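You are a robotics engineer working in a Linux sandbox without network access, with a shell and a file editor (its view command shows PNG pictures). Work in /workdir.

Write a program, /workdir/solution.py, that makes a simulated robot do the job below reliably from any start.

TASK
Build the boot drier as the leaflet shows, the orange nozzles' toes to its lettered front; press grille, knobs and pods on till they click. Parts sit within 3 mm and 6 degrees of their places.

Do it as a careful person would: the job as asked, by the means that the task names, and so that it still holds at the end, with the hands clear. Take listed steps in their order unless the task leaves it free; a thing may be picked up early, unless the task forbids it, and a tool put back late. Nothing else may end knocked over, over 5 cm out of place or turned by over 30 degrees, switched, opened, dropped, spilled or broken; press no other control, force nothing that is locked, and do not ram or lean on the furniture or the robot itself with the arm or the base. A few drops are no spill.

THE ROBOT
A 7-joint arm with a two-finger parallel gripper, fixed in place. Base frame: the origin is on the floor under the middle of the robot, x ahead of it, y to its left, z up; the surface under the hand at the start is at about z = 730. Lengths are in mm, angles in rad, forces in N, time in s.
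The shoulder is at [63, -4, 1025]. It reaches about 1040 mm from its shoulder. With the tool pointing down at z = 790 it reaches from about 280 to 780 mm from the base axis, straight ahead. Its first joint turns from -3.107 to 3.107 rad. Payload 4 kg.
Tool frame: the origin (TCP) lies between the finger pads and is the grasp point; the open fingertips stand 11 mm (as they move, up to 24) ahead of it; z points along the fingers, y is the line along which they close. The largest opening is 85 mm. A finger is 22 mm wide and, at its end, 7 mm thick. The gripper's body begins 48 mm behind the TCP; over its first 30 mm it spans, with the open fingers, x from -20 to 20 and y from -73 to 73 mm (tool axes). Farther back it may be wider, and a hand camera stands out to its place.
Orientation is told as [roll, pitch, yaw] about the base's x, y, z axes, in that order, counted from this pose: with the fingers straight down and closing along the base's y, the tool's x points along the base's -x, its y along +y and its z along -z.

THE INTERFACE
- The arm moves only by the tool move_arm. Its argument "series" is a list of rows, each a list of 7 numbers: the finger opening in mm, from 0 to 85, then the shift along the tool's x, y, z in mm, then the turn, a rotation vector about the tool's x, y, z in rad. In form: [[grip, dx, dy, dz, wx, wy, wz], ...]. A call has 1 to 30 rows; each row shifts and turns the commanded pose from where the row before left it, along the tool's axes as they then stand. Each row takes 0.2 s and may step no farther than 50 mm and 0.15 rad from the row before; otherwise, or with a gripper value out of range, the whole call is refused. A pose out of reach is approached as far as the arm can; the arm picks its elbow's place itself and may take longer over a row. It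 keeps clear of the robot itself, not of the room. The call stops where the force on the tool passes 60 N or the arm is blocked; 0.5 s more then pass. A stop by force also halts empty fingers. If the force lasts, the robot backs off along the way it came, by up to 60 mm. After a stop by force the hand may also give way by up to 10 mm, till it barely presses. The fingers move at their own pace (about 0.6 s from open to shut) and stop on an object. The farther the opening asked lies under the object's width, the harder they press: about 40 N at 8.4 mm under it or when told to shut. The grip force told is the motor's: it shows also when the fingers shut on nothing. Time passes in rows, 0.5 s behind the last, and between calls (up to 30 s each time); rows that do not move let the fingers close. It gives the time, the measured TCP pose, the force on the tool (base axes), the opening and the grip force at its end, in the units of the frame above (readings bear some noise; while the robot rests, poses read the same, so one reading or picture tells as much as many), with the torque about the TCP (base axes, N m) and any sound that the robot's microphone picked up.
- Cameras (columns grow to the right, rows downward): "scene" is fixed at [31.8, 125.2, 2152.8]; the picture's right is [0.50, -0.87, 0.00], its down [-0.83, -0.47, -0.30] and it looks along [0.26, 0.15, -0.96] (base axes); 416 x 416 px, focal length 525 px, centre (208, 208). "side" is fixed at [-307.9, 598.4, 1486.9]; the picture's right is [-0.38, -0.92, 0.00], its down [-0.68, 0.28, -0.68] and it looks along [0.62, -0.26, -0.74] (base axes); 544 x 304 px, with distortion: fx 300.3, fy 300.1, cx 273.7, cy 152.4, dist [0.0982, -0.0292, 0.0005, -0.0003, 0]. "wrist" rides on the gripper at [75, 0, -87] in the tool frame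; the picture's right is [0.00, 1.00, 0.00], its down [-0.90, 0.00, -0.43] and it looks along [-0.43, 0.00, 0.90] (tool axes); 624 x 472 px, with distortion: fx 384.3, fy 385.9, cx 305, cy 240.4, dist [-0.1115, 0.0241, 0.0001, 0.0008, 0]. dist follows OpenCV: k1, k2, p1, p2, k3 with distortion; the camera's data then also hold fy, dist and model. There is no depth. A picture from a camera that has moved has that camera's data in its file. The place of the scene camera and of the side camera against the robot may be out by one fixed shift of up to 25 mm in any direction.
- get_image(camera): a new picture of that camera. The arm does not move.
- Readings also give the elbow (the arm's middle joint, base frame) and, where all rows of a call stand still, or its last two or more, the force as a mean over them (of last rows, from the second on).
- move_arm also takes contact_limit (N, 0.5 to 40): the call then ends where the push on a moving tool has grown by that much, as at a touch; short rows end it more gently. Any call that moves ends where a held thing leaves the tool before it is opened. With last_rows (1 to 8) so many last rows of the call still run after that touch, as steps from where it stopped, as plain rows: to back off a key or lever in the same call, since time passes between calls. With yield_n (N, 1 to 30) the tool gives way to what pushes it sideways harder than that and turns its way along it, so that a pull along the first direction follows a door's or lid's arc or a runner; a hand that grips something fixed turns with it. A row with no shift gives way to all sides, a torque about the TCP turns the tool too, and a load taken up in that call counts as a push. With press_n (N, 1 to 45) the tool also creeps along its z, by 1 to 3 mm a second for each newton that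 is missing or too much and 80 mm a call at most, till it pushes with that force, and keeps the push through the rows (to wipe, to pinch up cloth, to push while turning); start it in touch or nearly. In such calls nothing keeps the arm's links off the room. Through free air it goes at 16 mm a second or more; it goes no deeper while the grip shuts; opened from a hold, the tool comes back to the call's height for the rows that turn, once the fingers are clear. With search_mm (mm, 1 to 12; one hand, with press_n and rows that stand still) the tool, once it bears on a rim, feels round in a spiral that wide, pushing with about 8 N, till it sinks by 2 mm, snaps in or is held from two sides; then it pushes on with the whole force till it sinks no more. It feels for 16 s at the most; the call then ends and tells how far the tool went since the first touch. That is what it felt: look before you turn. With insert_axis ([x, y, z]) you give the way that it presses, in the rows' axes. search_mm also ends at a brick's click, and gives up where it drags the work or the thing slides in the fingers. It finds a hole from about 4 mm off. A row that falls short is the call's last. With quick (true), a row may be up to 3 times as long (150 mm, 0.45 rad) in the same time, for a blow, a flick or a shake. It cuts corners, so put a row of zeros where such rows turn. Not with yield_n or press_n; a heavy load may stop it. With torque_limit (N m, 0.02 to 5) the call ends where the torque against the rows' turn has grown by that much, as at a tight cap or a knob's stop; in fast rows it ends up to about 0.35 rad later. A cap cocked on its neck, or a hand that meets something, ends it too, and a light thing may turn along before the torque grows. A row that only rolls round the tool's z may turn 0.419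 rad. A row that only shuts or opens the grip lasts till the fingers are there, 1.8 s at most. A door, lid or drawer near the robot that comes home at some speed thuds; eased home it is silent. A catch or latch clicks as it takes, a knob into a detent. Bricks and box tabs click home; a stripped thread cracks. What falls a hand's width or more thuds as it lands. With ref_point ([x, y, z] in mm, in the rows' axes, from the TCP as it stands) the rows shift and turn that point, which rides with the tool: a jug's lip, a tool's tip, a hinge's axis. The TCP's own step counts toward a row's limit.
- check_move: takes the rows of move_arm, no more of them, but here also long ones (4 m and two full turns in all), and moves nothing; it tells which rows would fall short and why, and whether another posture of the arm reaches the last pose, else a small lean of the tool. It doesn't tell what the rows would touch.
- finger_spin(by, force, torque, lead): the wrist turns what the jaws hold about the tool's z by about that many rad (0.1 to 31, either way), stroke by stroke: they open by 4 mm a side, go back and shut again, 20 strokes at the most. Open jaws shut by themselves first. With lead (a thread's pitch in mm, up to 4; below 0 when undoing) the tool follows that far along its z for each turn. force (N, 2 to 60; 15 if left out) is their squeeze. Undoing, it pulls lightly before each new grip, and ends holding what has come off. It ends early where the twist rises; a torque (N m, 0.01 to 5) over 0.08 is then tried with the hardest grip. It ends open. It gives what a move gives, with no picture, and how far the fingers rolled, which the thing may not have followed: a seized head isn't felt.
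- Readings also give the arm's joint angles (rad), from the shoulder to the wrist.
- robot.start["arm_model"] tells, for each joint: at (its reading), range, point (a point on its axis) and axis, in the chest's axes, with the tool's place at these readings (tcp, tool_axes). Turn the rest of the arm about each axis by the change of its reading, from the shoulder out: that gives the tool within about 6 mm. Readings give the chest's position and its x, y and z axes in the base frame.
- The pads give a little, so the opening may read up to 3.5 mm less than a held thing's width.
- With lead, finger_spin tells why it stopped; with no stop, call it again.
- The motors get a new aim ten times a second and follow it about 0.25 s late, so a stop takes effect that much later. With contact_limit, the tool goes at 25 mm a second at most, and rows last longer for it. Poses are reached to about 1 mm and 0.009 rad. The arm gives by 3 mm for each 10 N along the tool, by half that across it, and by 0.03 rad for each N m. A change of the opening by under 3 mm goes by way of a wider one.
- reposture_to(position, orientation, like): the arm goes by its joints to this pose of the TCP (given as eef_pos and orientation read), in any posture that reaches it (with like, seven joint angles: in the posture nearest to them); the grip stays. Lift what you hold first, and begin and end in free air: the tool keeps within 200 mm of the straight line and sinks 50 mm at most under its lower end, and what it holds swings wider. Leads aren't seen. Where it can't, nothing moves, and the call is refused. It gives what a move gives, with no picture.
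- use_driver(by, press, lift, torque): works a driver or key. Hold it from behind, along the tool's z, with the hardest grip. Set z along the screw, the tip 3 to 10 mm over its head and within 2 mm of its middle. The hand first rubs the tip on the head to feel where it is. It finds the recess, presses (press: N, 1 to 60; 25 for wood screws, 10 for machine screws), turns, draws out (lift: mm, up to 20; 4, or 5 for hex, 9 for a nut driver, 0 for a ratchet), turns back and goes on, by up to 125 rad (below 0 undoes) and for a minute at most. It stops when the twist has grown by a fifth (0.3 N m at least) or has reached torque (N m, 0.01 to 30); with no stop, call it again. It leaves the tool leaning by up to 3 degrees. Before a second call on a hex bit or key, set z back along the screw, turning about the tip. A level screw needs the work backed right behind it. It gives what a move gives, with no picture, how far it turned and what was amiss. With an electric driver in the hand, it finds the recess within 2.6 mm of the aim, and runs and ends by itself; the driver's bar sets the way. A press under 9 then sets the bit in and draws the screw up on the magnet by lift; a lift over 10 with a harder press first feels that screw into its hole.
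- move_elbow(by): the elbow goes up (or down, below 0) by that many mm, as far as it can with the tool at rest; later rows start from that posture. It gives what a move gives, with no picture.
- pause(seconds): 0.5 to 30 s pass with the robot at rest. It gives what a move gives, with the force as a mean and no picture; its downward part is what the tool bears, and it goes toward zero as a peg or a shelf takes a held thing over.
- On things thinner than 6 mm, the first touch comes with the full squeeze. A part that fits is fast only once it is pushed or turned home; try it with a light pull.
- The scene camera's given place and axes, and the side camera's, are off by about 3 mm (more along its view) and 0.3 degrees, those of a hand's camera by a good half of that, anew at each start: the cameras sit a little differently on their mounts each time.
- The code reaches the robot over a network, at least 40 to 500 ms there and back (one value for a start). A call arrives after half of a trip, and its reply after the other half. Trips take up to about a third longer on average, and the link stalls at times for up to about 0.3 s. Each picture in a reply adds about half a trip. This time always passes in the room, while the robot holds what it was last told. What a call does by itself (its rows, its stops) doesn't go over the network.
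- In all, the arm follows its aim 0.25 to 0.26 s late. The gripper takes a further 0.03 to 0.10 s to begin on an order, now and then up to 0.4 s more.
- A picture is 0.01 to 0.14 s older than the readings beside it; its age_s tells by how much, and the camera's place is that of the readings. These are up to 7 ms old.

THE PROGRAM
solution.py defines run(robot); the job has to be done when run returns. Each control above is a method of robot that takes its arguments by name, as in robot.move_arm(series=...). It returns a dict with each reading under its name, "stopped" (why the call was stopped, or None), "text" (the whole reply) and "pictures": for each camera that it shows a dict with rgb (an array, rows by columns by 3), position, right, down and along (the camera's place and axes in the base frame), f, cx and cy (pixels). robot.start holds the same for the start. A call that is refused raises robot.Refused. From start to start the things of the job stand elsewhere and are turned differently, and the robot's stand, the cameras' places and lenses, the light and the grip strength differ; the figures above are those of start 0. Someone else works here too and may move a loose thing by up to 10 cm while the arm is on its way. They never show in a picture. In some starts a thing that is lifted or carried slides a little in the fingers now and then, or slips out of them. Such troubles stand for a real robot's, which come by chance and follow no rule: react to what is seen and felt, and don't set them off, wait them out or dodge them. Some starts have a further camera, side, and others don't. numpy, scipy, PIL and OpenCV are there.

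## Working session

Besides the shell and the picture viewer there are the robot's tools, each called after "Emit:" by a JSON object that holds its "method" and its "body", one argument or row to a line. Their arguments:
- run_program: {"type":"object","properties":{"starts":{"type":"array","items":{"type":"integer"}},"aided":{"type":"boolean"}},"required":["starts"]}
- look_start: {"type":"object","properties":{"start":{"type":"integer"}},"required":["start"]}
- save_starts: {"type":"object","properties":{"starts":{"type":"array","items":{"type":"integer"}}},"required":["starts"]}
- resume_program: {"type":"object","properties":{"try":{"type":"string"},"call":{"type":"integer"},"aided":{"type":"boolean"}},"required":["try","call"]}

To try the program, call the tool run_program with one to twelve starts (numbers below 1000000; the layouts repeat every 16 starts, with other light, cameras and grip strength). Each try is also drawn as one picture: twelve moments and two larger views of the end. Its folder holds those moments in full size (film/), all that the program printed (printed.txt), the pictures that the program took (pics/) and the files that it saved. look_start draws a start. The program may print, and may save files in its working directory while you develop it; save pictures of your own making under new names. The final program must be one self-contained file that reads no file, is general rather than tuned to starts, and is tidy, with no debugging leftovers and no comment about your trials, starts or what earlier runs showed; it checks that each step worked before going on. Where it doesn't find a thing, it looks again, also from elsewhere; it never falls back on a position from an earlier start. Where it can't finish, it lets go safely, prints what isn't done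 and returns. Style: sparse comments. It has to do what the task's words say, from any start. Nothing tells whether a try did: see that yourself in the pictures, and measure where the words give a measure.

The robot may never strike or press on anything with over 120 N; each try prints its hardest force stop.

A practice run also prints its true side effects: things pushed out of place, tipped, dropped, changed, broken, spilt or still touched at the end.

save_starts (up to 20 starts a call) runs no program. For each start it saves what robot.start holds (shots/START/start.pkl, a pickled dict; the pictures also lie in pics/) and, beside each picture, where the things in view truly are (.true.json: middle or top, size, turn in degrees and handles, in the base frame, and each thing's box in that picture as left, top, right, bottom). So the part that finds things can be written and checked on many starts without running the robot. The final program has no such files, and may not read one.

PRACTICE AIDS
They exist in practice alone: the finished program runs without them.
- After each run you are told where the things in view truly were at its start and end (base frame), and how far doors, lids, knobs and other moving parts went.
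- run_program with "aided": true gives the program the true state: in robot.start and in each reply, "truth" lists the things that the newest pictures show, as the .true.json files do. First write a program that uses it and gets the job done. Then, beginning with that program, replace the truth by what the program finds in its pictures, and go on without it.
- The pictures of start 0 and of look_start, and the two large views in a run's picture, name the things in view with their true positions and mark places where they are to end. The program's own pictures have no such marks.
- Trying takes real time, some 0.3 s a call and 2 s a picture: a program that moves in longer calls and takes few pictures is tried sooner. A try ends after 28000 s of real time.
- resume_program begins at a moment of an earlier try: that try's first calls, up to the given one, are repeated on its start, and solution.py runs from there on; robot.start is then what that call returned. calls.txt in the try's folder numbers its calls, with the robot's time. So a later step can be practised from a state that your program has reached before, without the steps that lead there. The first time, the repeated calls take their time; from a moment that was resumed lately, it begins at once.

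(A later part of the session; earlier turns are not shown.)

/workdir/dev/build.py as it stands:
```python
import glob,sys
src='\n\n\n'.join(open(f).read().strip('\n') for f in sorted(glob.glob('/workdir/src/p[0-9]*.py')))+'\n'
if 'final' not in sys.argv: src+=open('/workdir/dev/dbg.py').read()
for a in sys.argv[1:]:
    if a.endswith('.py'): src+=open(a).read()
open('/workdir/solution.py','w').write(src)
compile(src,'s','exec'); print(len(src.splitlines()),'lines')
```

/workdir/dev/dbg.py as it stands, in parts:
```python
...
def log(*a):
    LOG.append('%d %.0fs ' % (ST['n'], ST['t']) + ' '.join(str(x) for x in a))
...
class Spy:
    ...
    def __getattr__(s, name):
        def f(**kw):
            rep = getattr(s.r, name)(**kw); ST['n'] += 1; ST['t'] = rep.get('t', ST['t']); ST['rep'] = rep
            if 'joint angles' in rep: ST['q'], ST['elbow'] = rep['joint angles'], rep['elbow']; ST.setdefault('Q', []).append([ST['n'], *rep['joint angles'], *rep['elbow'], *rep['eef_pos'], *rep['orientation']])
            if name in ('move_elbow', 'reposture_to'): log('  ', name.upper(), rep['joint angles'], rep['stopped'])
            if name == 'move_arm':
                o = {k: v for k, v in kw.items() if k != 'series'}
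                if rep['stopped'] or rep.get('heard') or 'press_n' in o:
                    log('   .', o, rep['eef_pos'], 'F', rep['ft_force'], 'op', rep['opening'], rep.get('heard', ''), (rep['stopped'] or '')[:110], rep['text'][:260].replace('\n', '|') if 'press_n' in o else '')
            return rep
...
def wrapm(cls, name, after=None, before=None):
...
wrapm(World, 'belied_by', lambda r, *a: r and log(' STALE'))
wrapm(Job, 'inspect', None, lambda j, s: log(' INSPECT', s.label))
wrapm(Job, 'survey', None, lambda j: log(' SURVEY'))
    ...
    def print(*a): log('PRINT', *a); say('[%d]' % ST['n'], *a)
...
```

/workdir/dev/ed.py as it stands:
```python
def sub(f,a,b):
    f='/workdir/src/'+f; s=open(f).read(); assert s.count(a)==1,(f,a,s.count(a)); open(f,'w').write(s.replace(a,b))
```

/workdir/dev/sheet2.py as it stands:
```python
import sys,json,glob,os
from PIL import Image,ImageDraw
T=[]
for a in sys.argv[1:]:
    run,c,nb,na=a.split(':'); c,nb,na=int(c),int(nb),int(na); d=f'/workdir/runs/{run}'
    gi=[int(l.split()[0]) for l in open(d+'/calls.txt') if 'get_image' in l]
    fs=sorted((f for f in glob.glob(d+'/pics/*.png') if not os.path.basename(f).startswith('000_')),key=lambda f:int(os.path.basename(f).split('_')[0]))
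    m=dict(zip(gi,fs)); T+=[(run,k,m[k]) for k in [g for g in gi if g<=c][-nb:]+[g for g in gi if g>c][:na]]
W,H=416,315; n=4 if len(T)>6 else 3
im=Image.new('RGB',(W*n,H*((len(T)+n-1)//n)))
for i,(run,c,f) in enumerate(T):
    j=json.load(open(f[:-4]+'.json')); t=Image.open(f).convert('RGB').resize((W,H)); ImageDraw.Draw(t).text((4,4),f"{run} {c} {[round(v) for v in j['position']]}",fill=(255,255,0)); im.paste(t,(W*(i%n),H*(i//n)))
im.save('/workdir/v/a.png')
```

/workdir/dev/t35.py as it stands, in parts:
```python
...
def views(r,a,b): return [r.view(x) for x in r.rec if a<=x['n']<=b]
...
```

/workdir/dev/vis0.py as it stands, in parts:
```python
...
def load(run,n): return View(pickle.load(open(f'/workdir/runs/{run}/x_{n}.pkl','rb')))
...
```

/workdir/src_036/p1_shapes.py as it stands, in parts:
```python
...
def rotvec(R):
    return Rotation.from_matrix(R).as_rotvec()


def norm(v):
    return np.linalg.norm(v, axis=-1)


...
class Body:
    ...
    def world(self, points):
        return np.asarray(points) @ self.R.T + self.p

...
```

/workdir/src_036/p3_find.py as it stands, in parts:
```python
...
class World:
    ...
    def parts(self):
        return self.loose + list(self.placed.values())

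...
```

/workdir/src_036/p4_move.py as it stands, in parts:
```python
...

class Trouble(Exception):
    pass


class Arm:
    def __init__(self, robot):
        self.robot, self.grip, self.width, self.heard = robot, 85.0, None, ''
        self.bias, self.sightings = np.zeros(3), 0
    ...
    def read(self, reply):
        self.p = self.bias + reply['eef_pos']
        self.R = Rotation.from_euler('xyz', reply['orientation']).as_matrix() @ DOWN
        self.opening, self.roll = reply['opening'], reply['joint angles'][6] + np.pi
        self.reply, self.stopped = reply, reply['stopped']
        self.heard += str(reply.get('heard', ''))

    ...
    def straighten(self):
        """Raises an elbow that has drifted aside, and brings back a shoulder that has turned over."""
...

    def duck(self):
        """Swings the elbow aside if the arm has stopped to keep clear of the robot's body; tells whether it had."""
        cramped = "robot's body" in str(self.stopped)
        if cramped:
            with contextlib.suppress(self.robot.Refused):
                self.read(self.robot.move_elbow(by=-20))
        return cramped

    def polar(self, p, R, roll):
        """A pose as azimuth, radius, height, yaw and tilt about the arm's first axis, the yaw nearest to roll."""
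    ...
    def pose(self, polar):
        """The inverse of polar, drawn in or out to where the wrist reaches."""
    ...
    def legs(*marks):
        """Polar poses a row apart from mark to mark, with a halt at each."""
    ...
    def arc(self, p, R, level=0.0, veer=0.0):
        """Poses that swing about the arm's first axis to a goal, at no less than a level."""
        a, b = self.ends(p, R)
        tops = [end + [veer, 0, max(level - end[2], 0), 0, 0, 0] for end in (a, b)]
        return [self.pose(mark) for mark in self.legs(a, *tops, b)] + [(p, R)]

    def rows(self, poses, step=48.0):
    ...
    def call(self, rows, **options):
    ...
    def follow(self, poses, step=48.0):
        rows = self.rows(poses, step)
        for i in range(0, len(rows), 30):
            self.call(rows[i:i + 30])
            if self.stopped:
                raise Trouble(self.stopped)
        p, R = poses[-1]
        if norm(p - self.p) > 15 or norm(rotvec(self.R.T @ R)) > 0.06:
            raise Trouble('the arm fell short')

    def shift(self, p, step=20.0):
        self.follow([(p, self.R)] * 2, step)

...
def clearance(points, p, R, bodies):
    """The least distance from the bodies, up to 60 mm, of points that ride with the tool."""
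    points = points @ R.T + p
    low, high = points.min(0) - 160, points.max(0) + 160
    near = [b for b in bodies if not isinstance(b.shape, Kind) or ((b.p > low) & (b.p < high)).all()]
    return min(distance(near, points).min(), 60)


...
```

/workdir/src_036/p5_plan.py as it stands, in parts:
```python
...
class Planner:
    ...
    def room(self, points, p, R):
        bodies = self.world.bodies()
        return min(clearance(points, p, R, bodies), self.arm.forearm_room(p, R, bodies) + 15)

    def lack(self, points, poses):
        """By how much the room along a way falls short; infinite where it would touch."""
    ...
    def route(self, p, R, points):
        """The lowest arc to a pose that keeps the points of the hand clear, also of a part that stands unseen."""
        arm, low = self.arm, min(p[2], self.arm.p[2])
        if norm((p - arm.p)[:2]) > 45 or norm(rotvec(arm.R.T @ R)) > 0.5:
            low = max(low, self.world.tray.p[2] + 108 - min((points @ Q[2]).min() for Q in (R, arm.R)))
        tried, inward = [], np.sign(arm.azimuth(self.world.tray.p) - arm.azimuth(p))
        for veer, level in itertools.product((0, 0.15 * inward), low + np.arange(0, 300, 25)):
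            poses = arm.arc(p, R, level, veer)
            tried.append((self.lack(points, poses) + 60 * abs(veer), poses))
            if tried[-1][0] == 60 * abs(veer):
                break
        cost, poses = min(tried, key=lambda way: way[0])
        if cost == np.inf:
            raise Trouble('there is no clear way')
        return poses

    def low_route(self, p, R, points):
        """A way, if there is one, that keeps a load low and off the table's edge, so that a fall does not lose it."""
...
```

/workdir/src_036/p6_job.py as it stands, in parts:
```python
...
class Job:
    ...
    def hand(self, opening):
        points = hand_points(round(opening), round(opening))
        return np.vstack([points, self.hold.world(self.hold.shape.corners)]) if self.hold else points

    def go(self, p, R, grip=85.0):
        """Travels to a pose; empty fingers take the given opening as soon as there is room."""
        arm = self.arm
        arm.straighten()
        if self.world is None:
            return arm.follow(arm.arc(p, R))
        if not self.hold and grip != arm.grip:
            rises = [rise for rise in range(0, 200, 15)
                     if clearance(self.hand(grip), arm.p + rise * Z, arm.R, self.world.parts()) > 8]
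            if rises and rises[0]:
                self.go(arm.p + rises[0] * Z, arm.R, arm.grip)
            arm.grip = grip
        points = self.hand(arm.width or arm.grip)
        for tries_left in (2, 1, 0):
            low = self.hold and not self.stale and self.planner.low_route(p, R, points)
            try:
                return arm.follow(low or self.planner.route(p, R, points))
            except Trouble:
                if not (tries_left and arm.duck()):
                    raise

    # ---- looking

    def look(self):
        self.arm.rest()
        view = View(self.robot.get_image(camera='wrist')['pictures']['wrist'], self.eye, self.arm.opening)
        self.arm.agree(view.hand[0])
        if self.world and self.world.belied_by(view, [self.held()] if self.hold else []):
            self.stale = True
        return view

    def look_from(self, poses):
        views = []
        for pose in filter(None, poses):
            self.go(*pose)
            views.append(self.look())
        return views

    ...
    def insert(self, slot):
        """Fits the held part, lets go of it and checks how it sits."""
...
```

```bash
cd /workdir; python - <<'E'
import sys; sys.path.insert(0,'dev')
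from ed import sub
sub('p4_move.py','''class Trouble(Exception):
    pass
''','''class Trouble(Exception):
    pass


class Short(Trouble):
    """The arm would not go all the way, though it touched nothing."""
''')
sub('p4_move.py','''    def duck(self):
        """Swings the elbow aside if the arm has stopped to keep clear of the robot's body; tells whether it had."""
        cramped = "robot's body" in str(self.stopped)
        if cramped:
            with contextlib.suppress(self.robot.Refused):
                self.read(self.robot.move_elbow(by=-20))
        return cramped
''','''    def duck(self, clear):
        """Gains room from the robot's body, with the elbow or else by a small move whose poses are clear."""
        elbow, mark = np.array(self.reply['elbow']), self.polar(self.p, self.R, self.roll)
        with contextlib.suppress(self.robot.Refused):
            self.read(self.robot.move_elbow(by=-20))
        if norm(elbow - self.reply['elbow']) < 30:
            for change in ([-0.3 * np.sign(mark[0]), 0, 0], [0, 0, -30], [0, -30, 0], [0, 30, 0]):
                poses = [self.pose(step) for step in self.legs(mark, mark + [*change, 0, 0, 0])]
                if clear(poses) and 'fall short' not in self.robot.check_move(series=self.rows(poses))['text']:
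                    return self.follow(poses)
''')
sub('p4_move.py','''        self.reply, self.stopped = reply, reply['stopped']
''','''        self.reply, self.stopped, self.cramped = reply, reply['stopped'], "robot's body" in reply['text']
''')
sub('p4_move.py','''            self.call(rows[i:i + 30])
            if self.stopped:
                raise Trouble(self.stopped)
        p, R = poses[-1]
        if norm(p - self.p) > 15 or norm(rotvec(self.R.T @ R)) > 0.06:
            raise Trouble('the arm fell short')
''','''            self.call(rows[i:i + 30])
            if self.cramped:
                raise Short("the robot's own body is in the way")
            if self.stopped:
                raise Trouble(self.stopped)
        p, R = poses[-1]
        if norm(p - self.p) > 15 or norm(rotvec(self.R.T @ R)) > 0.06:
            raise Short('the arm fell short')
''')
s=open('src/p6_job.py').read()
a=s.index('    def go(self, p, R, grip=85.0):'); b=s.index('    # ---- looking')
s=s[:a]+'''    def go(self, p, R, grip=85.0):
        """Travels to a pose; empty fingers take the given opening as soon as there is room."""
        arm, planner = self.arm, self.planner
        arm.straighten()
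        if not self.hold and grip != arm.grip:
            rises = [rise for rise in range(0, 200, 15)
                     if clearance(self.hand(grip), arm.p + rise * Z, arm.R, self.world.parts()) > 8]
            if rises and rises[0]:
                self.go(arm.p + rises[0] * Z, arm.R, arm.grip)
            arm.grip = grip
        points = self.hand(arm.width or arm.grip)
        for tries_left in (3, 2, 1, 0):
            low = self.hold and not self.stale and planner.low_route(p, R, points)
            try:
                return arm.follow(low or (planner.route(p, R, points) if planner else arm.arc(p, R)))
            except Short:
                if not (tries_left and arm.cramped):
                    raise
            arm.duck(lambda poses: not planner or planner.lack(points, poses) == 0)

'''+s[b:]
open('src/p6_job.py','w').write(s)
sub('p6_job.py','''            self.go(*pose)
            views.append(self.look())
''','''            with contextlib.suppress(Short):
                self.go(*pose)
            views.append(self.look())
''')
E
grep -n "'text'" /workdir/src/*.py; python - <<'E'
import pickle
s=pickle.load(open('/workdir/shots/81/start.pkl','rb')); print(list(s)); print(s['text'][:300])
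E
sed -n '/def work/,/def withdraw/p' /workdir/src/p6_job.py
```

```text
/workdir/src/p4_move.py:27:        self.reply, self.stopped, self.cramped = reply, reply['stopped'], "robot's body" in reply['text']
/workdir/src/p4_move.py:95:                if clear(poses) and 'fall short' not in self.robot.check_move(series=self.rows(poses))['text']:
['stopped', 'text', 't', 'eef_pos', 'orientation', 'ft_force', 'moment', 'opening', 'finger_force', 'joint angles', 'elbow', 'chest position', 'chest axes', 'pictures', 'arm_model']
t: 0.0
eef_pos: [-0.0, 376.3, 1073.0]
orientation: [0.0, 0.0, 0.0]
ft_force: [0.3, -0.2, -0.6]
moment: [0.02, -0.04, -0.03]
opening: 85.3
finger_force: 0.0
joint angles: [1.721, 0.171, -0.005, 1.581, 0.0, 1.389, 1.415]
elbow: [55.7, 70.9, 1438.6]
chest position: [-0.1, 0.0, 1024.8]
chest axes: [[1.0
    def work(self):
        self.get_bearings()
        rounds, upset = collections.Counter(), False
        while True:
            slot = next(iter(self.todo()), None)
            rounds[slot] += 1
            if rounds[slot] > 20:
                raise Trouble('too many setbacks')
            try:
                if slot and not upset:
                    self.attempt(slot)
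                    continue
                if upset:
                    self.recover()
                self.survey()
                if not self.todo():
                    return
                upset = False
            except (Trouble, ValueError) as trouble:
                print(f'{slot.label if slot else "last look"}: {trouble}')
                upset = True

    def withdraw(self):
```

```bash
cd /workdir; python - <<'E'
import sys; sys.path.insert(0,'dev')
from ed import sub
sub('p4_move.py','''            if self.cramped:
                raise Short("the robot's own body is in the way")
            if self.stopped:
                raise Trouble(self.stopped)
''','''            if self.cramped or 'out of reach' in self.reply['text']:
                break
            if self.stopped:
                raise Trouble(self.stopped)
''')
sub('p4_move.py','"""The arm would not go all the way, though it touched nothing."""','"""The arm cannot go all the way, though it has touched nothing."""')
sub('p5_plan.py',"raise Trouble('there is no clear way')","raise Short('there is no clear way')")
sub('../dev/dbg.py',"if rep['stopped'] or rep.get('heard') or 'press_n' in o:","if 'out of reach' in rep['text']: log('   SHORT', rep['eef_pos'], rep['text'].split('as far as the arm can')[1].split('\\n')[0][:150])\n                if rep['stopped'] or rep.get('heard') or 'press_n' in o:")
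sub('../dev/dbg.py',"wrapm(Job, 'inspect'","wrapm(Arm, 'duck', lambda r, a, c: log(' DUCK', a.p.round(), a.reply['elbow']))\nwrapm(Job, 'inspect'")
E
cat > dev/x_first.py <<'E'

def _stop(job, slot): raise RuntimeError('dev end')
Job.attempt = _stop
Job.todo_ = Job.todo
E
cat runs/036_start78/printed.txt; cat dev/seq.py; cat dev/fin.py
```

```text
right boot: the boot is not where it was
right boot: there is no clear way
right boot: there is no clear way
right boot: there is no clear way
The boot drier is built.
import sys,re
for run in sys.argv[1:]:
    L=[l.split() for l in open(f'/workdir/runs/{run}/calls.txt')]
    s=''.join({'move_arm':'m','pause':'p','get_image':'I'}.get(l[-1],'x') for l in L)
    print(run,[(m.start()+1,s[max(0,m.start()-14):m.start()+2]) for m in re.finditer(r'p(?!I)',s)])
from h import *
class Fin:
    """pictures of a run of the final build, by call number"""
    def __init__(s,run):
        d=f'/workdir/runs/{run}'; gi=[int(l.split()[0]) for l in open(d+'/calls.txt') if 'get_image' in l]
        fs=sorted((f for f in glob.glob(d+'/pics/*.png') if not os.path.basename(f).startswith('000_')),key=lambda f:int(os.path.basename(f).split('_')[0]))
        s.m=dict(zip(gi,fs)); s.eye=Eye(); s.calls=[c for c in gi if 'wrist' in s.m[c]]
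        V=[s.view(c) for c in s.calls[:10]]
        s.eye.felt=np.median(np.vstack([np.log(v.smooth+8)[felt_mask(v.rgb)&(v.open>0)][::20] for v in V]),0)
        tray=find_tray(V); s.V=V; s.w=World(V,tray,calibrate(find_base(V,tray),V))
    def view(s,c,op=85):
        f=s.m[c]; d=json.load(open(f[:-3]+'json')); d['rgb']=cv2.imread(f)[...,::-1]; return View(d,s.eye,op)
    def stock(s): return find_parts(dict(COUNTS),[],s.V,s.w,s.w.tray.p,620)
def fb(b): return '%s p%s lean%.1f yaw%.1f sc%.2f' % (getattr(b.shape, 'name', ''), b.p.round(1), np.degrees(b.lean), np.degrees(np.arctan2(b.R[1, 0], b.R[0, 0])), b.score)
```

Emit:
{"method": "save_starts", "body": {
  "starts": [2001,2004,2006,2009,2013,2017,2020,2022,2025,2029,2033,2036,2038,2041,2045,2049,2052,2054,2057,2061]
}}

```text
shots/2001: start.pkl, pics/000_scene.true.json, pics/000_wrist.true.json, pics/000_side.true.json
shots/2004: start.pkl, pics/000_scene.true.json, pics/000_wrist.true.json, pics/000_side.true.json
shots/2006: start.pkl, pics/000_scene.true.json, pics/000_wrist.true.json, pics/000_side.true.json
shots/2009: start.pkl, pics/000_scene.true.json, pics/000_wrist.true.json, pics/000_side.true.json
shots/2013: start.pkl, pics/000_scene.true.json, pics/000_wrist.true.json, pics/000_side.true.json
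shots/2017: start.pkl, pics/000_scene.true.json, pics/000_wrist.true.json, pics/000_side.true.json
shots/2020: start.pkl, pics/000_scene.true.json, pics/000_wrist.true.json, pics/000_side.true.json
shots/2022: start.pkl, pics/000_scene.true.json, pics/000_wrist.true.json, pics/000_side.true.json
shots/2025: start.pkl, pics/000_scene.true.json, pics/000_wrist.true.json, pics/000_side.true.json
shots/2029: start.pkl, pics/000_scene.true.json, pics/000_wrist.true.json, pics/000_side.true.json
shots/2033: start.pkl, pics/000_scene.true.json, pics/000_wrist.true.json, pics/000_side.true.json
shots/2036: start.pkl, pics/000_scene.true.json, pics/000_wrist.true.json, pics/000_side.true.json
shots/2038: start.pkl, pics/000_scene.true.json, pics/000_wrist.true.json, pics/000_side.true.json
shots/2041: start.pkl, pics/000_scene.true.json, pics/000_wrist.true.json, pics/000_side.true.json
shots/2045: start.pkl, pics/000_scene.true.json, pics/000_wrist.true.json, pics/000_side.true.json
shots/2049: start.pkl, pics/000_scene.true.json, pics/000_wrist.true.json, pics/000_side.true.json
shots/2052: start.pkl, pics/000_scene.true.json, pics/000_wrist.true.json, pics/000_side.true.json
shots/2054: start.pkl, pics/000_scene.true.json, pics/000_wrist.true.json, pics/000_side.true.json
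shots/2057: start.pkl, pics/000_scene.true.json, pics/000_wrist.true.json, pics/000_side.true.json
shots/2061: start.pkl, pics/000_scene.true.json, pics/000_wrist.true.json, pics/000_side.true.json
```

```bash
cd /workdir
python - <<'E'
import pickle,glob,numpy as np
rows=[]
for f in glob.glob('shots/20??/start.pkl'):
    s=pickle.load(open(f,'rb')); rows.append((s['joint angles'][0],int(f.split('/')[1]),s['eef_pos'],s['elbow'],s['joint angles']))
rows.sort(reverse=True)
for r in rows[:6]+rows[-2:]: print(r[1],r[1]%16,*r[2:])
E
python dev/seq.py 036_start73 036_start74 036_start78 036_start80; python dev/build.py dev/x_first.py
```

```text
2013 13 [459.8, -1.5, 1092.8] [234.8, -212.8, 1343.5] [2.22, -0.731, 1.382, 1.497, 0.731, 1.751, 2.4]
2029 13 [76.2, 453.4, 1014.1] [78.0, 154.5, 1414.0] [1.496, 0.375, -0.052, 1.496, 0.019, 1.271, 1.592]
2041 9 [79.4, 453.0, 1023.2] [76.9, 152.5, 1416.4] [1.489, 0.368, -0.052, 1.477, 0.019, 1.297, 1.599]
2054 6 [156.6, 432.2, 1026.9] [96.3, 135.5, 1422.2] [1.339, 0.34, -0.012, 1.504, 0.003, 1.297, 1.789]
2061 13 [147.0, 406.0, 1037.4] [92.0, 109.2, 1428.7] [1.304, 0.272, -0.068, 1.569, 0.019, 1.302, 1.766]
2057 9 [198.4, 381.4, 1064.7] [101.4, 89.6, 1432.9] [1.208, 0.234, -0.014, 1.529, 0.003, 1.379, 1.92]
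2052 4 [452.5, 81.0, 1061.8] [197.2, -98.0, 1414.0] [-0.567, 0.426, -1.14, 1.527, 0.387, 1.438, 2.55]
2033 1 [419.0, 98.9, 1091.9] [207.9, -133.8, 1394.8] [-0.681, 0.508, -1.51, 1.527, 0.508, 1.58, 2.327]
036_start73 [(46, 'mpImmmmmpImmpIpp'), (336, 'pImpImmmmmpImmpp'), (337, 'ImpImmmmmpImmppm'), (670, 'pImpImpImpImpIpm')]
036_start74 [(343, 'mpImpIxmpImmmmpm'), (732, 'pImpImpImpImpIpm')]
036_start78 [(524, 'pImmmmmmpImmpIpm'), (567, 'pImpImmmmmpImxpm'), (571, 'ImmmmmpImxpmpIpm'), (575, 'mmpImxpmpIpmpIpm'), (673, 'pImpImpImpImpIpm')]
036_start80 [(248, 'pImmmmpImmmmpIpp'), (257, 'mmmpIppImmpImmpm'), (366, 'pImpImmmmmpImmpp'), (367, 'ImpImmmmmpImmppm'), (794, 'pImpImpImpImpIpm')]
2051 lines
```

Emit:
{"method": "run_program", "body": {
  "starts": [81,1028,2013],
  "aided": true
}}

```text
start 81: the program ran to its end; ended at 165 s after 132 calls; force stops 0; side effects: none; picture: runs/041_start81/film.png
truly, at the start (base frame, mm): black riser pipe middle [199.0, 661.0, 789.0], turned 50.0 degrees; drip cup middle [97.0, 455.0, 750.0], turned -63.0 degrees; black riser pipe middle [129.0, 806.0, 789.0], turned -45.0 degrees; drip cup middle [-53.0, 619.0, 750.0], turned -45.0 degrees; grey extension pipe middle [178.0, 757.0, 779.0], turned -45.0 degrees; boot nozzle middle [32.0, 713.0, 775.0], turned -45.0 degrees; cone nozzle middle [120.0, 692.0, 783.0], turned -45.0 degrees; black riser pipe middle [334.0, 308.0, 789.0], turned 133.0 degrees; drip cup middle [402.0, 134.0, 750.0], turned 64.0 degrees; black riser pipe middle [751.0, 315.0, 777.0], turned -180.0 degrees; drip cup middle [569.0, 26.0, 738.0], turned 178.0 degrees; grey extension pipe middle [607.0, 327.0, 779.0], turned 0.0 degrees; boot nozzle middle [582.0, 148.0, 775.0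], turned 47.0 degrees; cone nozzle middle [494.0, 296.0, 783.0], turned -35.0 degrees; air filter middle [10.0, 471.0, 747.0], turned -23.0 degrees; scent pod middle [194.0, 445.0, 758.0], turned -40.0 degrees
truly, at the end (base frame, mm): black riser pipe middle [199.0, 661.0, 789.0], turned 50.0 degrees; drip cup middle [97.0, 455.0, 750.0], turned -63.0 degrees; black riser pipe middle [129.0, 806.0, 789.0], turned -45.0 degrees; drip cup middle [-53.0, 619.0, 750.0], turned -45.0 degrees; grey extension pipe middle [178.0, 757.0, 779.0], turned -45.0 degrees; boot nozzle middle [32.0, 713.0, 775.0], turned -45.0 degrees; cone nozzle middle [120.0, 692.0, 783.0], turned -45.0 degrees; black riser pipe middle [334.0, 308.0, 789.0], turned 133.0 degrees; drip cup middle [402.0, 134.0, 750.0], turned 64.0 degrees; black riser pipe middle [751.0, 315.0, 777.0], turned -180.0 degrees; drip cup middle [569.0, 26.0, 738.0], turned 178.0 degrees; grey extension pipe middle [607.0, 327.0, 779.0], turned 0.0 degrees; boot nozzle middle [582.0, 148.0, 775.0], turned 47.0 degrees; cone nozzle middle [494.0, 296.0, 783.0], turned -35.0 degrees; air filter middle [10.0, 471.0, 747.0], turned -23.0 degrees; scent pod middle [194.0, 445.0, 758.0], turned -40.0 degrees
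[130] Stopped: dev end
[132] Not done: blue knob, red knob, filter, left pod, right pod, grille, rear left riser, rear right riser, front left riser, front right riser, rear left cup, rear right cup, front left cup, front right cup, left extension, right extension, left cone, right cone, left boot, right boot.
calls 132 sim 164 cpu 46

start 1028: the program ran to its end; ended at 50 s after 33 calls; force stops 0; side effects: none; picture: runs/041_start1028/film.png
truly, at the start (base frame, mm): black riser pipe middle [334.0, 672.0, 789.0], turned -45.0 degrees; drip cup middle [230.0, 450.0, 750.0], turned -144.0 degrees; black riser pipe middle [235.0, 771.0, 789.0], turned -45.0 degrees; drip cup middle [53.0, 583.0, 750.0], turned -45.0 degrees; grey extension pipe middle [284.0, 721.0, 779.0], turned -45.0 degrees; boot nozzle middle [138.0, 678.0, 775.0], turned -45.0 degrees; cone nozzle middle [226.0, 657.0, 783.0], turned -45.0 degrees; black riser pipe middle [531.0, 148.0, 789.0], turned 138.0 degrees; drip cup middle [444.0, 263.0, 750.0], turned 41.0 degrees; black riser pipe middle [558.0, 224.0, 789.0], turned 161.0 degrees; drip cup middle [559.0, 73.0, 750.0], turned 77.0 degrees; grey extension pipe middle [670.0, 202.0, 779.0], turned -64.0 degrees; boot nozzle middle [685.0, 131.0, 775.0], turned -45.0 degrees; cone nozzle middle [622.0, 260.0, 783.0], turned 162.0 degrees; air filter middle [337.0, 379.0, 751.0], turned 22.0 degrees; scent pod middle [168.0, 419.0, 758.0], turned -162.0 degrees
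truly, at the end (base frame, mm): black riser pipe middle [334.0, 672.0, 789.0], turned -45.0 degrees; drip cup middle [230.0, 450.0, 750.0], turned -144.0 degrees; black riser pipe middle [235.0, 771.0, 789.0], turned -45.0 degrees; drip cup middle [53.0, 583.0, 750.0], turned -45.0 degrees; grey extension pipe middle [284.0, 721.0, 779.0], turned -45.0 degrees; boot nozzle middle [138.0, 678.0, 775.0], turned -45.0 degrees; cone nozzle middle [226.0, 657.0, 783.0], turned -45.0 degrees; black riser pipe middle [531.0, 148.0, 789.0], turned 138.0 degrees; drip cup middle [444.0, 263.0, 750.0], turned 41.0 degrees; black riser pipe middle [558.0, 224.0, 789.0], turned 161.0 degrees; drip cup middle [559.0, 73.0, 750.0], turned 77.0 degrees; grey extension pipe middle [670.0, 202.0, 779.0], turned -64.0 degrees; boot nozzle middle [685.0, 131.0, 775.0], turned -45.0 degrees; cone nozzle middle [622.0, 260.0, 783.0], turned 162.0 degrees; air filter middle [337.0, 379.0, 751.0], turned 22.0 degrees; scent pod middle [168.0, 419.0, 758.0], turned -162.0 degrees
[31] Stopped: dev end
[33] Not done: blue knob, red knob, filter, left pod, right pod, grille, rear left riser, rear right riser, front left riser, front right riser, rear left cup, rear right cup, front left cup, front right cup, left extension, right extension, left cone, right cone, left boot, right boot.
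calls 33 sim 50 cpu 8

start 2013: the program ran to its end; ended at 79 s after 37 calls; force stops 0; side effects: none; picture: runs/041_start2013/film.png
truly, at the start (base frame, mm): black riser pipe middle [310.0, 613.0, 789.0], turned 60.0 degrees; drip cup middle [180.0, 427.0, 750.0], turned -141.0 degrees; black riser pipe middle [199.0, 735.0, 789.0], turned -45.0 degrees; drip cup middle [18.0, 548.0, 750.0], turned -45.0 degrees; grey extension pipe middle [257.0, 407.0, 779.0], turned -140.0 degrees; boot nozzle middle [103.0, 642.0, 775.0], turned -45.0 degrees; cone nozzle middle [190.0, 622.0, 783.0], turned -45.0 degrees; black riser pipe middle [467.0, 65.0, 789.0], turned 131.0 degrees; drip cup middle [550.0, 216.0, 750.0], turned -154.0 degrees; black riser pipe middle [820.0, 235.0, 777.0], turned -28.0 degrees; drip cup middle [544.0, 38.0, 750.0], turned 81.0 degrees; grey extension pipe middle [646.0, 93.0, 779.0], turned -38.0 degrees; boot nozzle middle [732.0, 153.0, 775.0], turned 144.0 degrees; cone nozzle middle [688.0, 214.0, 783.0], turned 33.0 degrees; air filter middle [218.0, 524.0, 751.0], turned -163.0 degrees; scent pod middle [275.0, 576.0, 758.0], turned 125.0 degrees
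truly, at the end (base frame, mm): black riser pipe middle [310.0, 613.0, 789.0], turned 60.0 degrees; drip cup middle [180.0, 427.0, 750.0], turned -141.0 degrees; black riser pipe middle [199.0, 735.0, 789.0], turned -45.0 degrees; drip cup middle [18.0, 548.0, 750.0], turned -45.0 degrees; grey extension pipe middle [257.0, 407.0, 779.0], turned -140.0 degrees; boot nozzle middle [103.0, 642.0, 775.0], turned -45.0 degrees; cone nozzle middle [190.0, 622.0, 783.0], turned -45.0 degrees; black riser pipe middle [467.0, 65.0, 789.0], turned 131.0 degrees; drip cup middle [550.0, 216.0, 750.0], turned -154.0 degrees; black riser pipe middle [820.0, 235.0, 777.0], turned -28.0 degrees; drip cup middle [544.0, 38.0, 750.0], turned 81.0 degrees; grey extension pipe middle [646.0, 93.0, 779.0], turned -38.0 degrees; boot nozzle middle [732.0, 153.0, 775.0], turned 144.0 degrees; cone nozzle middle [688.0, 214.0, 783.0], turned 33.0 degrees; air filter middle [218.0, 524.0, 751.0], turned -163.0 degrees; scent pod middle [275.0, 576.0, 758.0], turned 125.0 degrees
[35] Stopped: dev end
[37] Not done: blue knob, red knob, filter, left pod, right pod, grille, rear left riser, rear right riser, front left riser, front right riser, rear left cup, rear right cup, front left cup, front right cup, left extension, right extension, left cone, right cone, left boot, right boot.
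calls 37 sim 79 cpu 13
```

```bash
cd /workdir; for d in $(ls -d runs/* | tail -3); do echo $d; cut -c1-200 $d/log.txt | head -12; done; python dev/sheet2.py 036_start73:46:3:0 036_start74:343:2:1 036_start80:248:3:0 036_start80:257:2:1
```

```text
runs/041_start1028
31 39s stock 20 of 20 []
31 39s bearings eye [ 0.26  0.29  0.76 -1.15  2.44  0.1 ] bias [ 0.86 -0.33  0.02] base  p[463.9 456.1 797.5] lean0.0 yaw-45.0 sc0.00
31 39s PRINT Stopped: dev end
33 50s PRINT Not done: blue knob, red knob, filter, left pod, right pod, grille, rear left riser, rear right riser, front left riser, front right riser, rear left cup, rear right cup, front left cup, 
runs/041_start2013
4 18s    REPOSTURE_TO [0.312, 0.211, 0.412, 1.456, -0.084, 1.492, -3.04] None
35 63s stock 20 of 20 ['red knob p[154.3 339.7 740.7] lean1.5 yaw0.0 sc1.00', 'riser p[819.1 234.1 729.8] lean0.0 yaw0.0 sc0.66', 'blue knob p[352.1 122.8 742.5] lean85.6 yaw-53.2 sc0.59']
35 63s bearings eye [ 1.23  0.87 -1.66 -1.75  2.96 -1.01] bias [-0.26 -1.38 -0.26] base  p[427.3 419.1 796.8] lean0.0 yaw-45.0 sc0.00
35 63s PRINT Stopped: dev end
37 79s PRINT Not done: blue knob, red knob, filter, left pod, right pod, grille, rear left riser, rear right riser, front left riser, front right riser, rear left cup, rear right cup, front left cup, 
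runs/041_start81
2 1s    SHORT [-0.0, 376.3, 1073.0] : row 1 (row 1: the arm would meet the robot's body; short by 29.0 mm and 0.07 rad)
3 2s    MOVE_ELBOW [1.721, 0.171, -0.005, 1.581, 0.0, 1.389, 1.415] None
5 3s    . {} [-0.0, 376.3, 1073.0] F [-0.3, -0.2, 0.4] op 85.3  stopped in row 1: the arm was blocked (arm near the robot's body); the commanded pose is now the measured one 
8 5s    SHORT [-0.0, 376.3, 1073.0] : row 1 (row 1: the arm would meet the robot's body; short by 29.0 mm and 0.052 rad)
9 6s    MOVE_ELBOW [1.721, 0.171, -0.005, 1.581, 0.0, 1.389, 1.415] None
11 6s    . {} [-0.0, 376.3, 1073.0] F [0.2, -0.5, -1.0] op 85.3  stopped in row 1: the arm was blocked (arm near the robot's body); the commanded pose is now the measured one 
14 8s    SHORT [-0.0, 376.3, 1073.0] : row 1 (row 1: the arm would meet the robot's body; short by 30.0 mm and 0.052 rad)
15 9s    MOVE_ELBOW [1.721, 0.171, -0.005, 1.581, 0.0, 1.389, 1.415] None
17 10s    . {} [-0.0, 376.3, 1073.0] F [-0.5, 0.8, 0.1] op 85.3  stopped in row 1: the arm was blocked (arm near the robot's body); the commanded pose is now the measured one 
20 12s    SHORT [-0.0, 376.3, 1073.0] : row 1 (row 1: the arm would meet the robot's body; short by 32.0 mm and 0.035 rad)
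21 13s    MOVE_ELBOW [1.721, 0.171, -0.005, 1.581, 0.0, 1.389, 1.415] None
23 14s    . {} [-0.0, 376.3, 1073.0] F [0.0, 0.0, 0.4] op 85.3  stopped in row 1: the arm was blocked (arm near the robot's body); the commanded pose is now the measured one 
```

View /workdir/v/a.png

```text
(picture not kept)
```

```bash
cd /workdir
grep -v MOVE_ELBOW runs/041_start81/log.txt | cut -c1-150 | awk 'NR>6' | awk '{k=$3" "$4" "$5" "$6; if (k!=l || /DUCK|stock|bear/) print; l=k}' | tail -22
```

```text
20 12s    SHORT [-0.0, 376.3, 1073.0] : row 1 (row 1: the arm would meet the robot's body; short by 32.0 mm and 0.035 rad)
23 14s    . {} [-0.0, 376.3, 1073.0] F [0.0, 0.0, 0.4] op 85.3  stopped in row 1: the arm was blocked (arm near the robot's body); the commanded pose 
56 35s    . {} [12.0, 381.5, 1073.1] F [-0.7, -0.9, -0.3] op 85.3  stopped in row 3: the arm was blocked (arm near the robot's body); the commanded po
59 36s    . {} [11.9, 381.4, 1073.0] F [0.4, 0.0, -0.7] op 85.3  stopped in row 1: the arm was blocked (arm near the robot's body); the commanded pose
61 37s  COMB
62 69s    SHORT [3.1, 398.8, 1060.1] : row 2 (row 2: the arm would meet the robot's body; short by 19.0 mm and 0.07 rad)
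62 69s    . {} [3.1, 398.8, 1060.1] F [0.7, 0.3, 0.4] op 85.3  stopped in row 3: the arm was blocked (arm near the robot's body); the commanded pose i
63 72s  DUCK [   3.  400. 1061.] [142.1, 113.3, 1421.5]
70 81s    . {} [-47.6, 488.4, 907.2] F [-0.7, 0.1, 0.3] op 85.3  stopped in row 4: the arm was blocked (arm near the robot's body); the commanded pose
71 82s  DUCK [-47. 489. 907.] [119.8, 189.5, 1395.6]
72 86s    . {} [13.4, 422.0, 906.8] F [0.1, -0.3, 0.3] op 85.3  stopped in row 17: the arm was blocked (arm near the robot's body); the commanded pose
73 88s  DUCK [ 14. 423. 907.] [86.5, 230.9, 1373.4]
100 117s  STALE
130 158s stock 20 of 20 ['filter p[ 11.7 473.6 726.5] lean11.7 yaw-0.6 sc0.89', 'pod p[295.5 333.2 742.9] lean18.3 yaw-70.9 sc0.75', 'extension p[448.
130 158s bearings eye [ 1.2   2.44 -3.22 -0.67  1.93  2.2 ] bias [ 0.13  0.7  -0.06] base  p[308.8 442.5 791.4] lean0.0 yaw128.8 sc0.00
130 158s PRINT Stopped: dev end
132 164s PRINT Not done: blue knob, red knob, filter, left pod, right pod, grille, rear left riser, rear right riser, front left riser, front right ri
```

```bash
cd /workdir && wc -l src/* && ls dev
```

```text
  245 src/p1_shapes.py
  293 src/p2_vision.py
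  395 src/p3_find.py
  220 src/p4_move.py
  347 src/p5_plan.py
  466 src/p6_job.py
 1966 total
base0.pkl
bases.pkl
build.py
carries0.pkl
carries1.pkl
carry0.py
carry1.py
data.py
dbg.py
ed.py
fin.py
final_032.py
final_036.py
found16.pkl
found17.pkl
found18.pkl
found19.pkl
found20.pkl
found21.pkl
found22.pkl
found23.pkl
found24.pkl
found25.pkl
found26.pkl
found27.pkl
found28.pkl
found29.pkl
found30.pkl
found31.pkl
gold.pkl
gold.py
h.py
lib0.py
mkres.py
mkw.py
nominal.py
o1.txt
o2.txt
old_survey.py
seq.py
sheet.py
sheet2.py
sim.py
sim_out.txt
sol.py
t1.py
t10.py
t11.py
t12.py
t13.py
t14.py
t15.py
t16.py
t17.py
t18.py
t19.py
t2.py
t20.py
t21.py
t22.py
t23.py
t24.py
t25.py
t26.py
t27.py
t28.py
t29.py
t3.py
t30.py
t31.py
t32.py
t33.py
t34.py
t35.py
t4.py
t40.py
t41.py
t42.py
t43.py
t44.py
t45.py
t46.py
t5.py
t50.py
t51.py
t52.py
t53.py
t54.py
t55.py
t56.py
t6.py
t60.py
t61.py
t62.py
t63.py
t64.py
t65.py
t66.py
t67.py
t68.py
t69.py
t7.py
t70.py
t71.py
t72.py
t73.py
t8.py
t9.py
vis0.py
worlds.pkl
x_drop.py
x_exp.py
x_first.py
x_probe.py
x_res.py
x_servo.py
```

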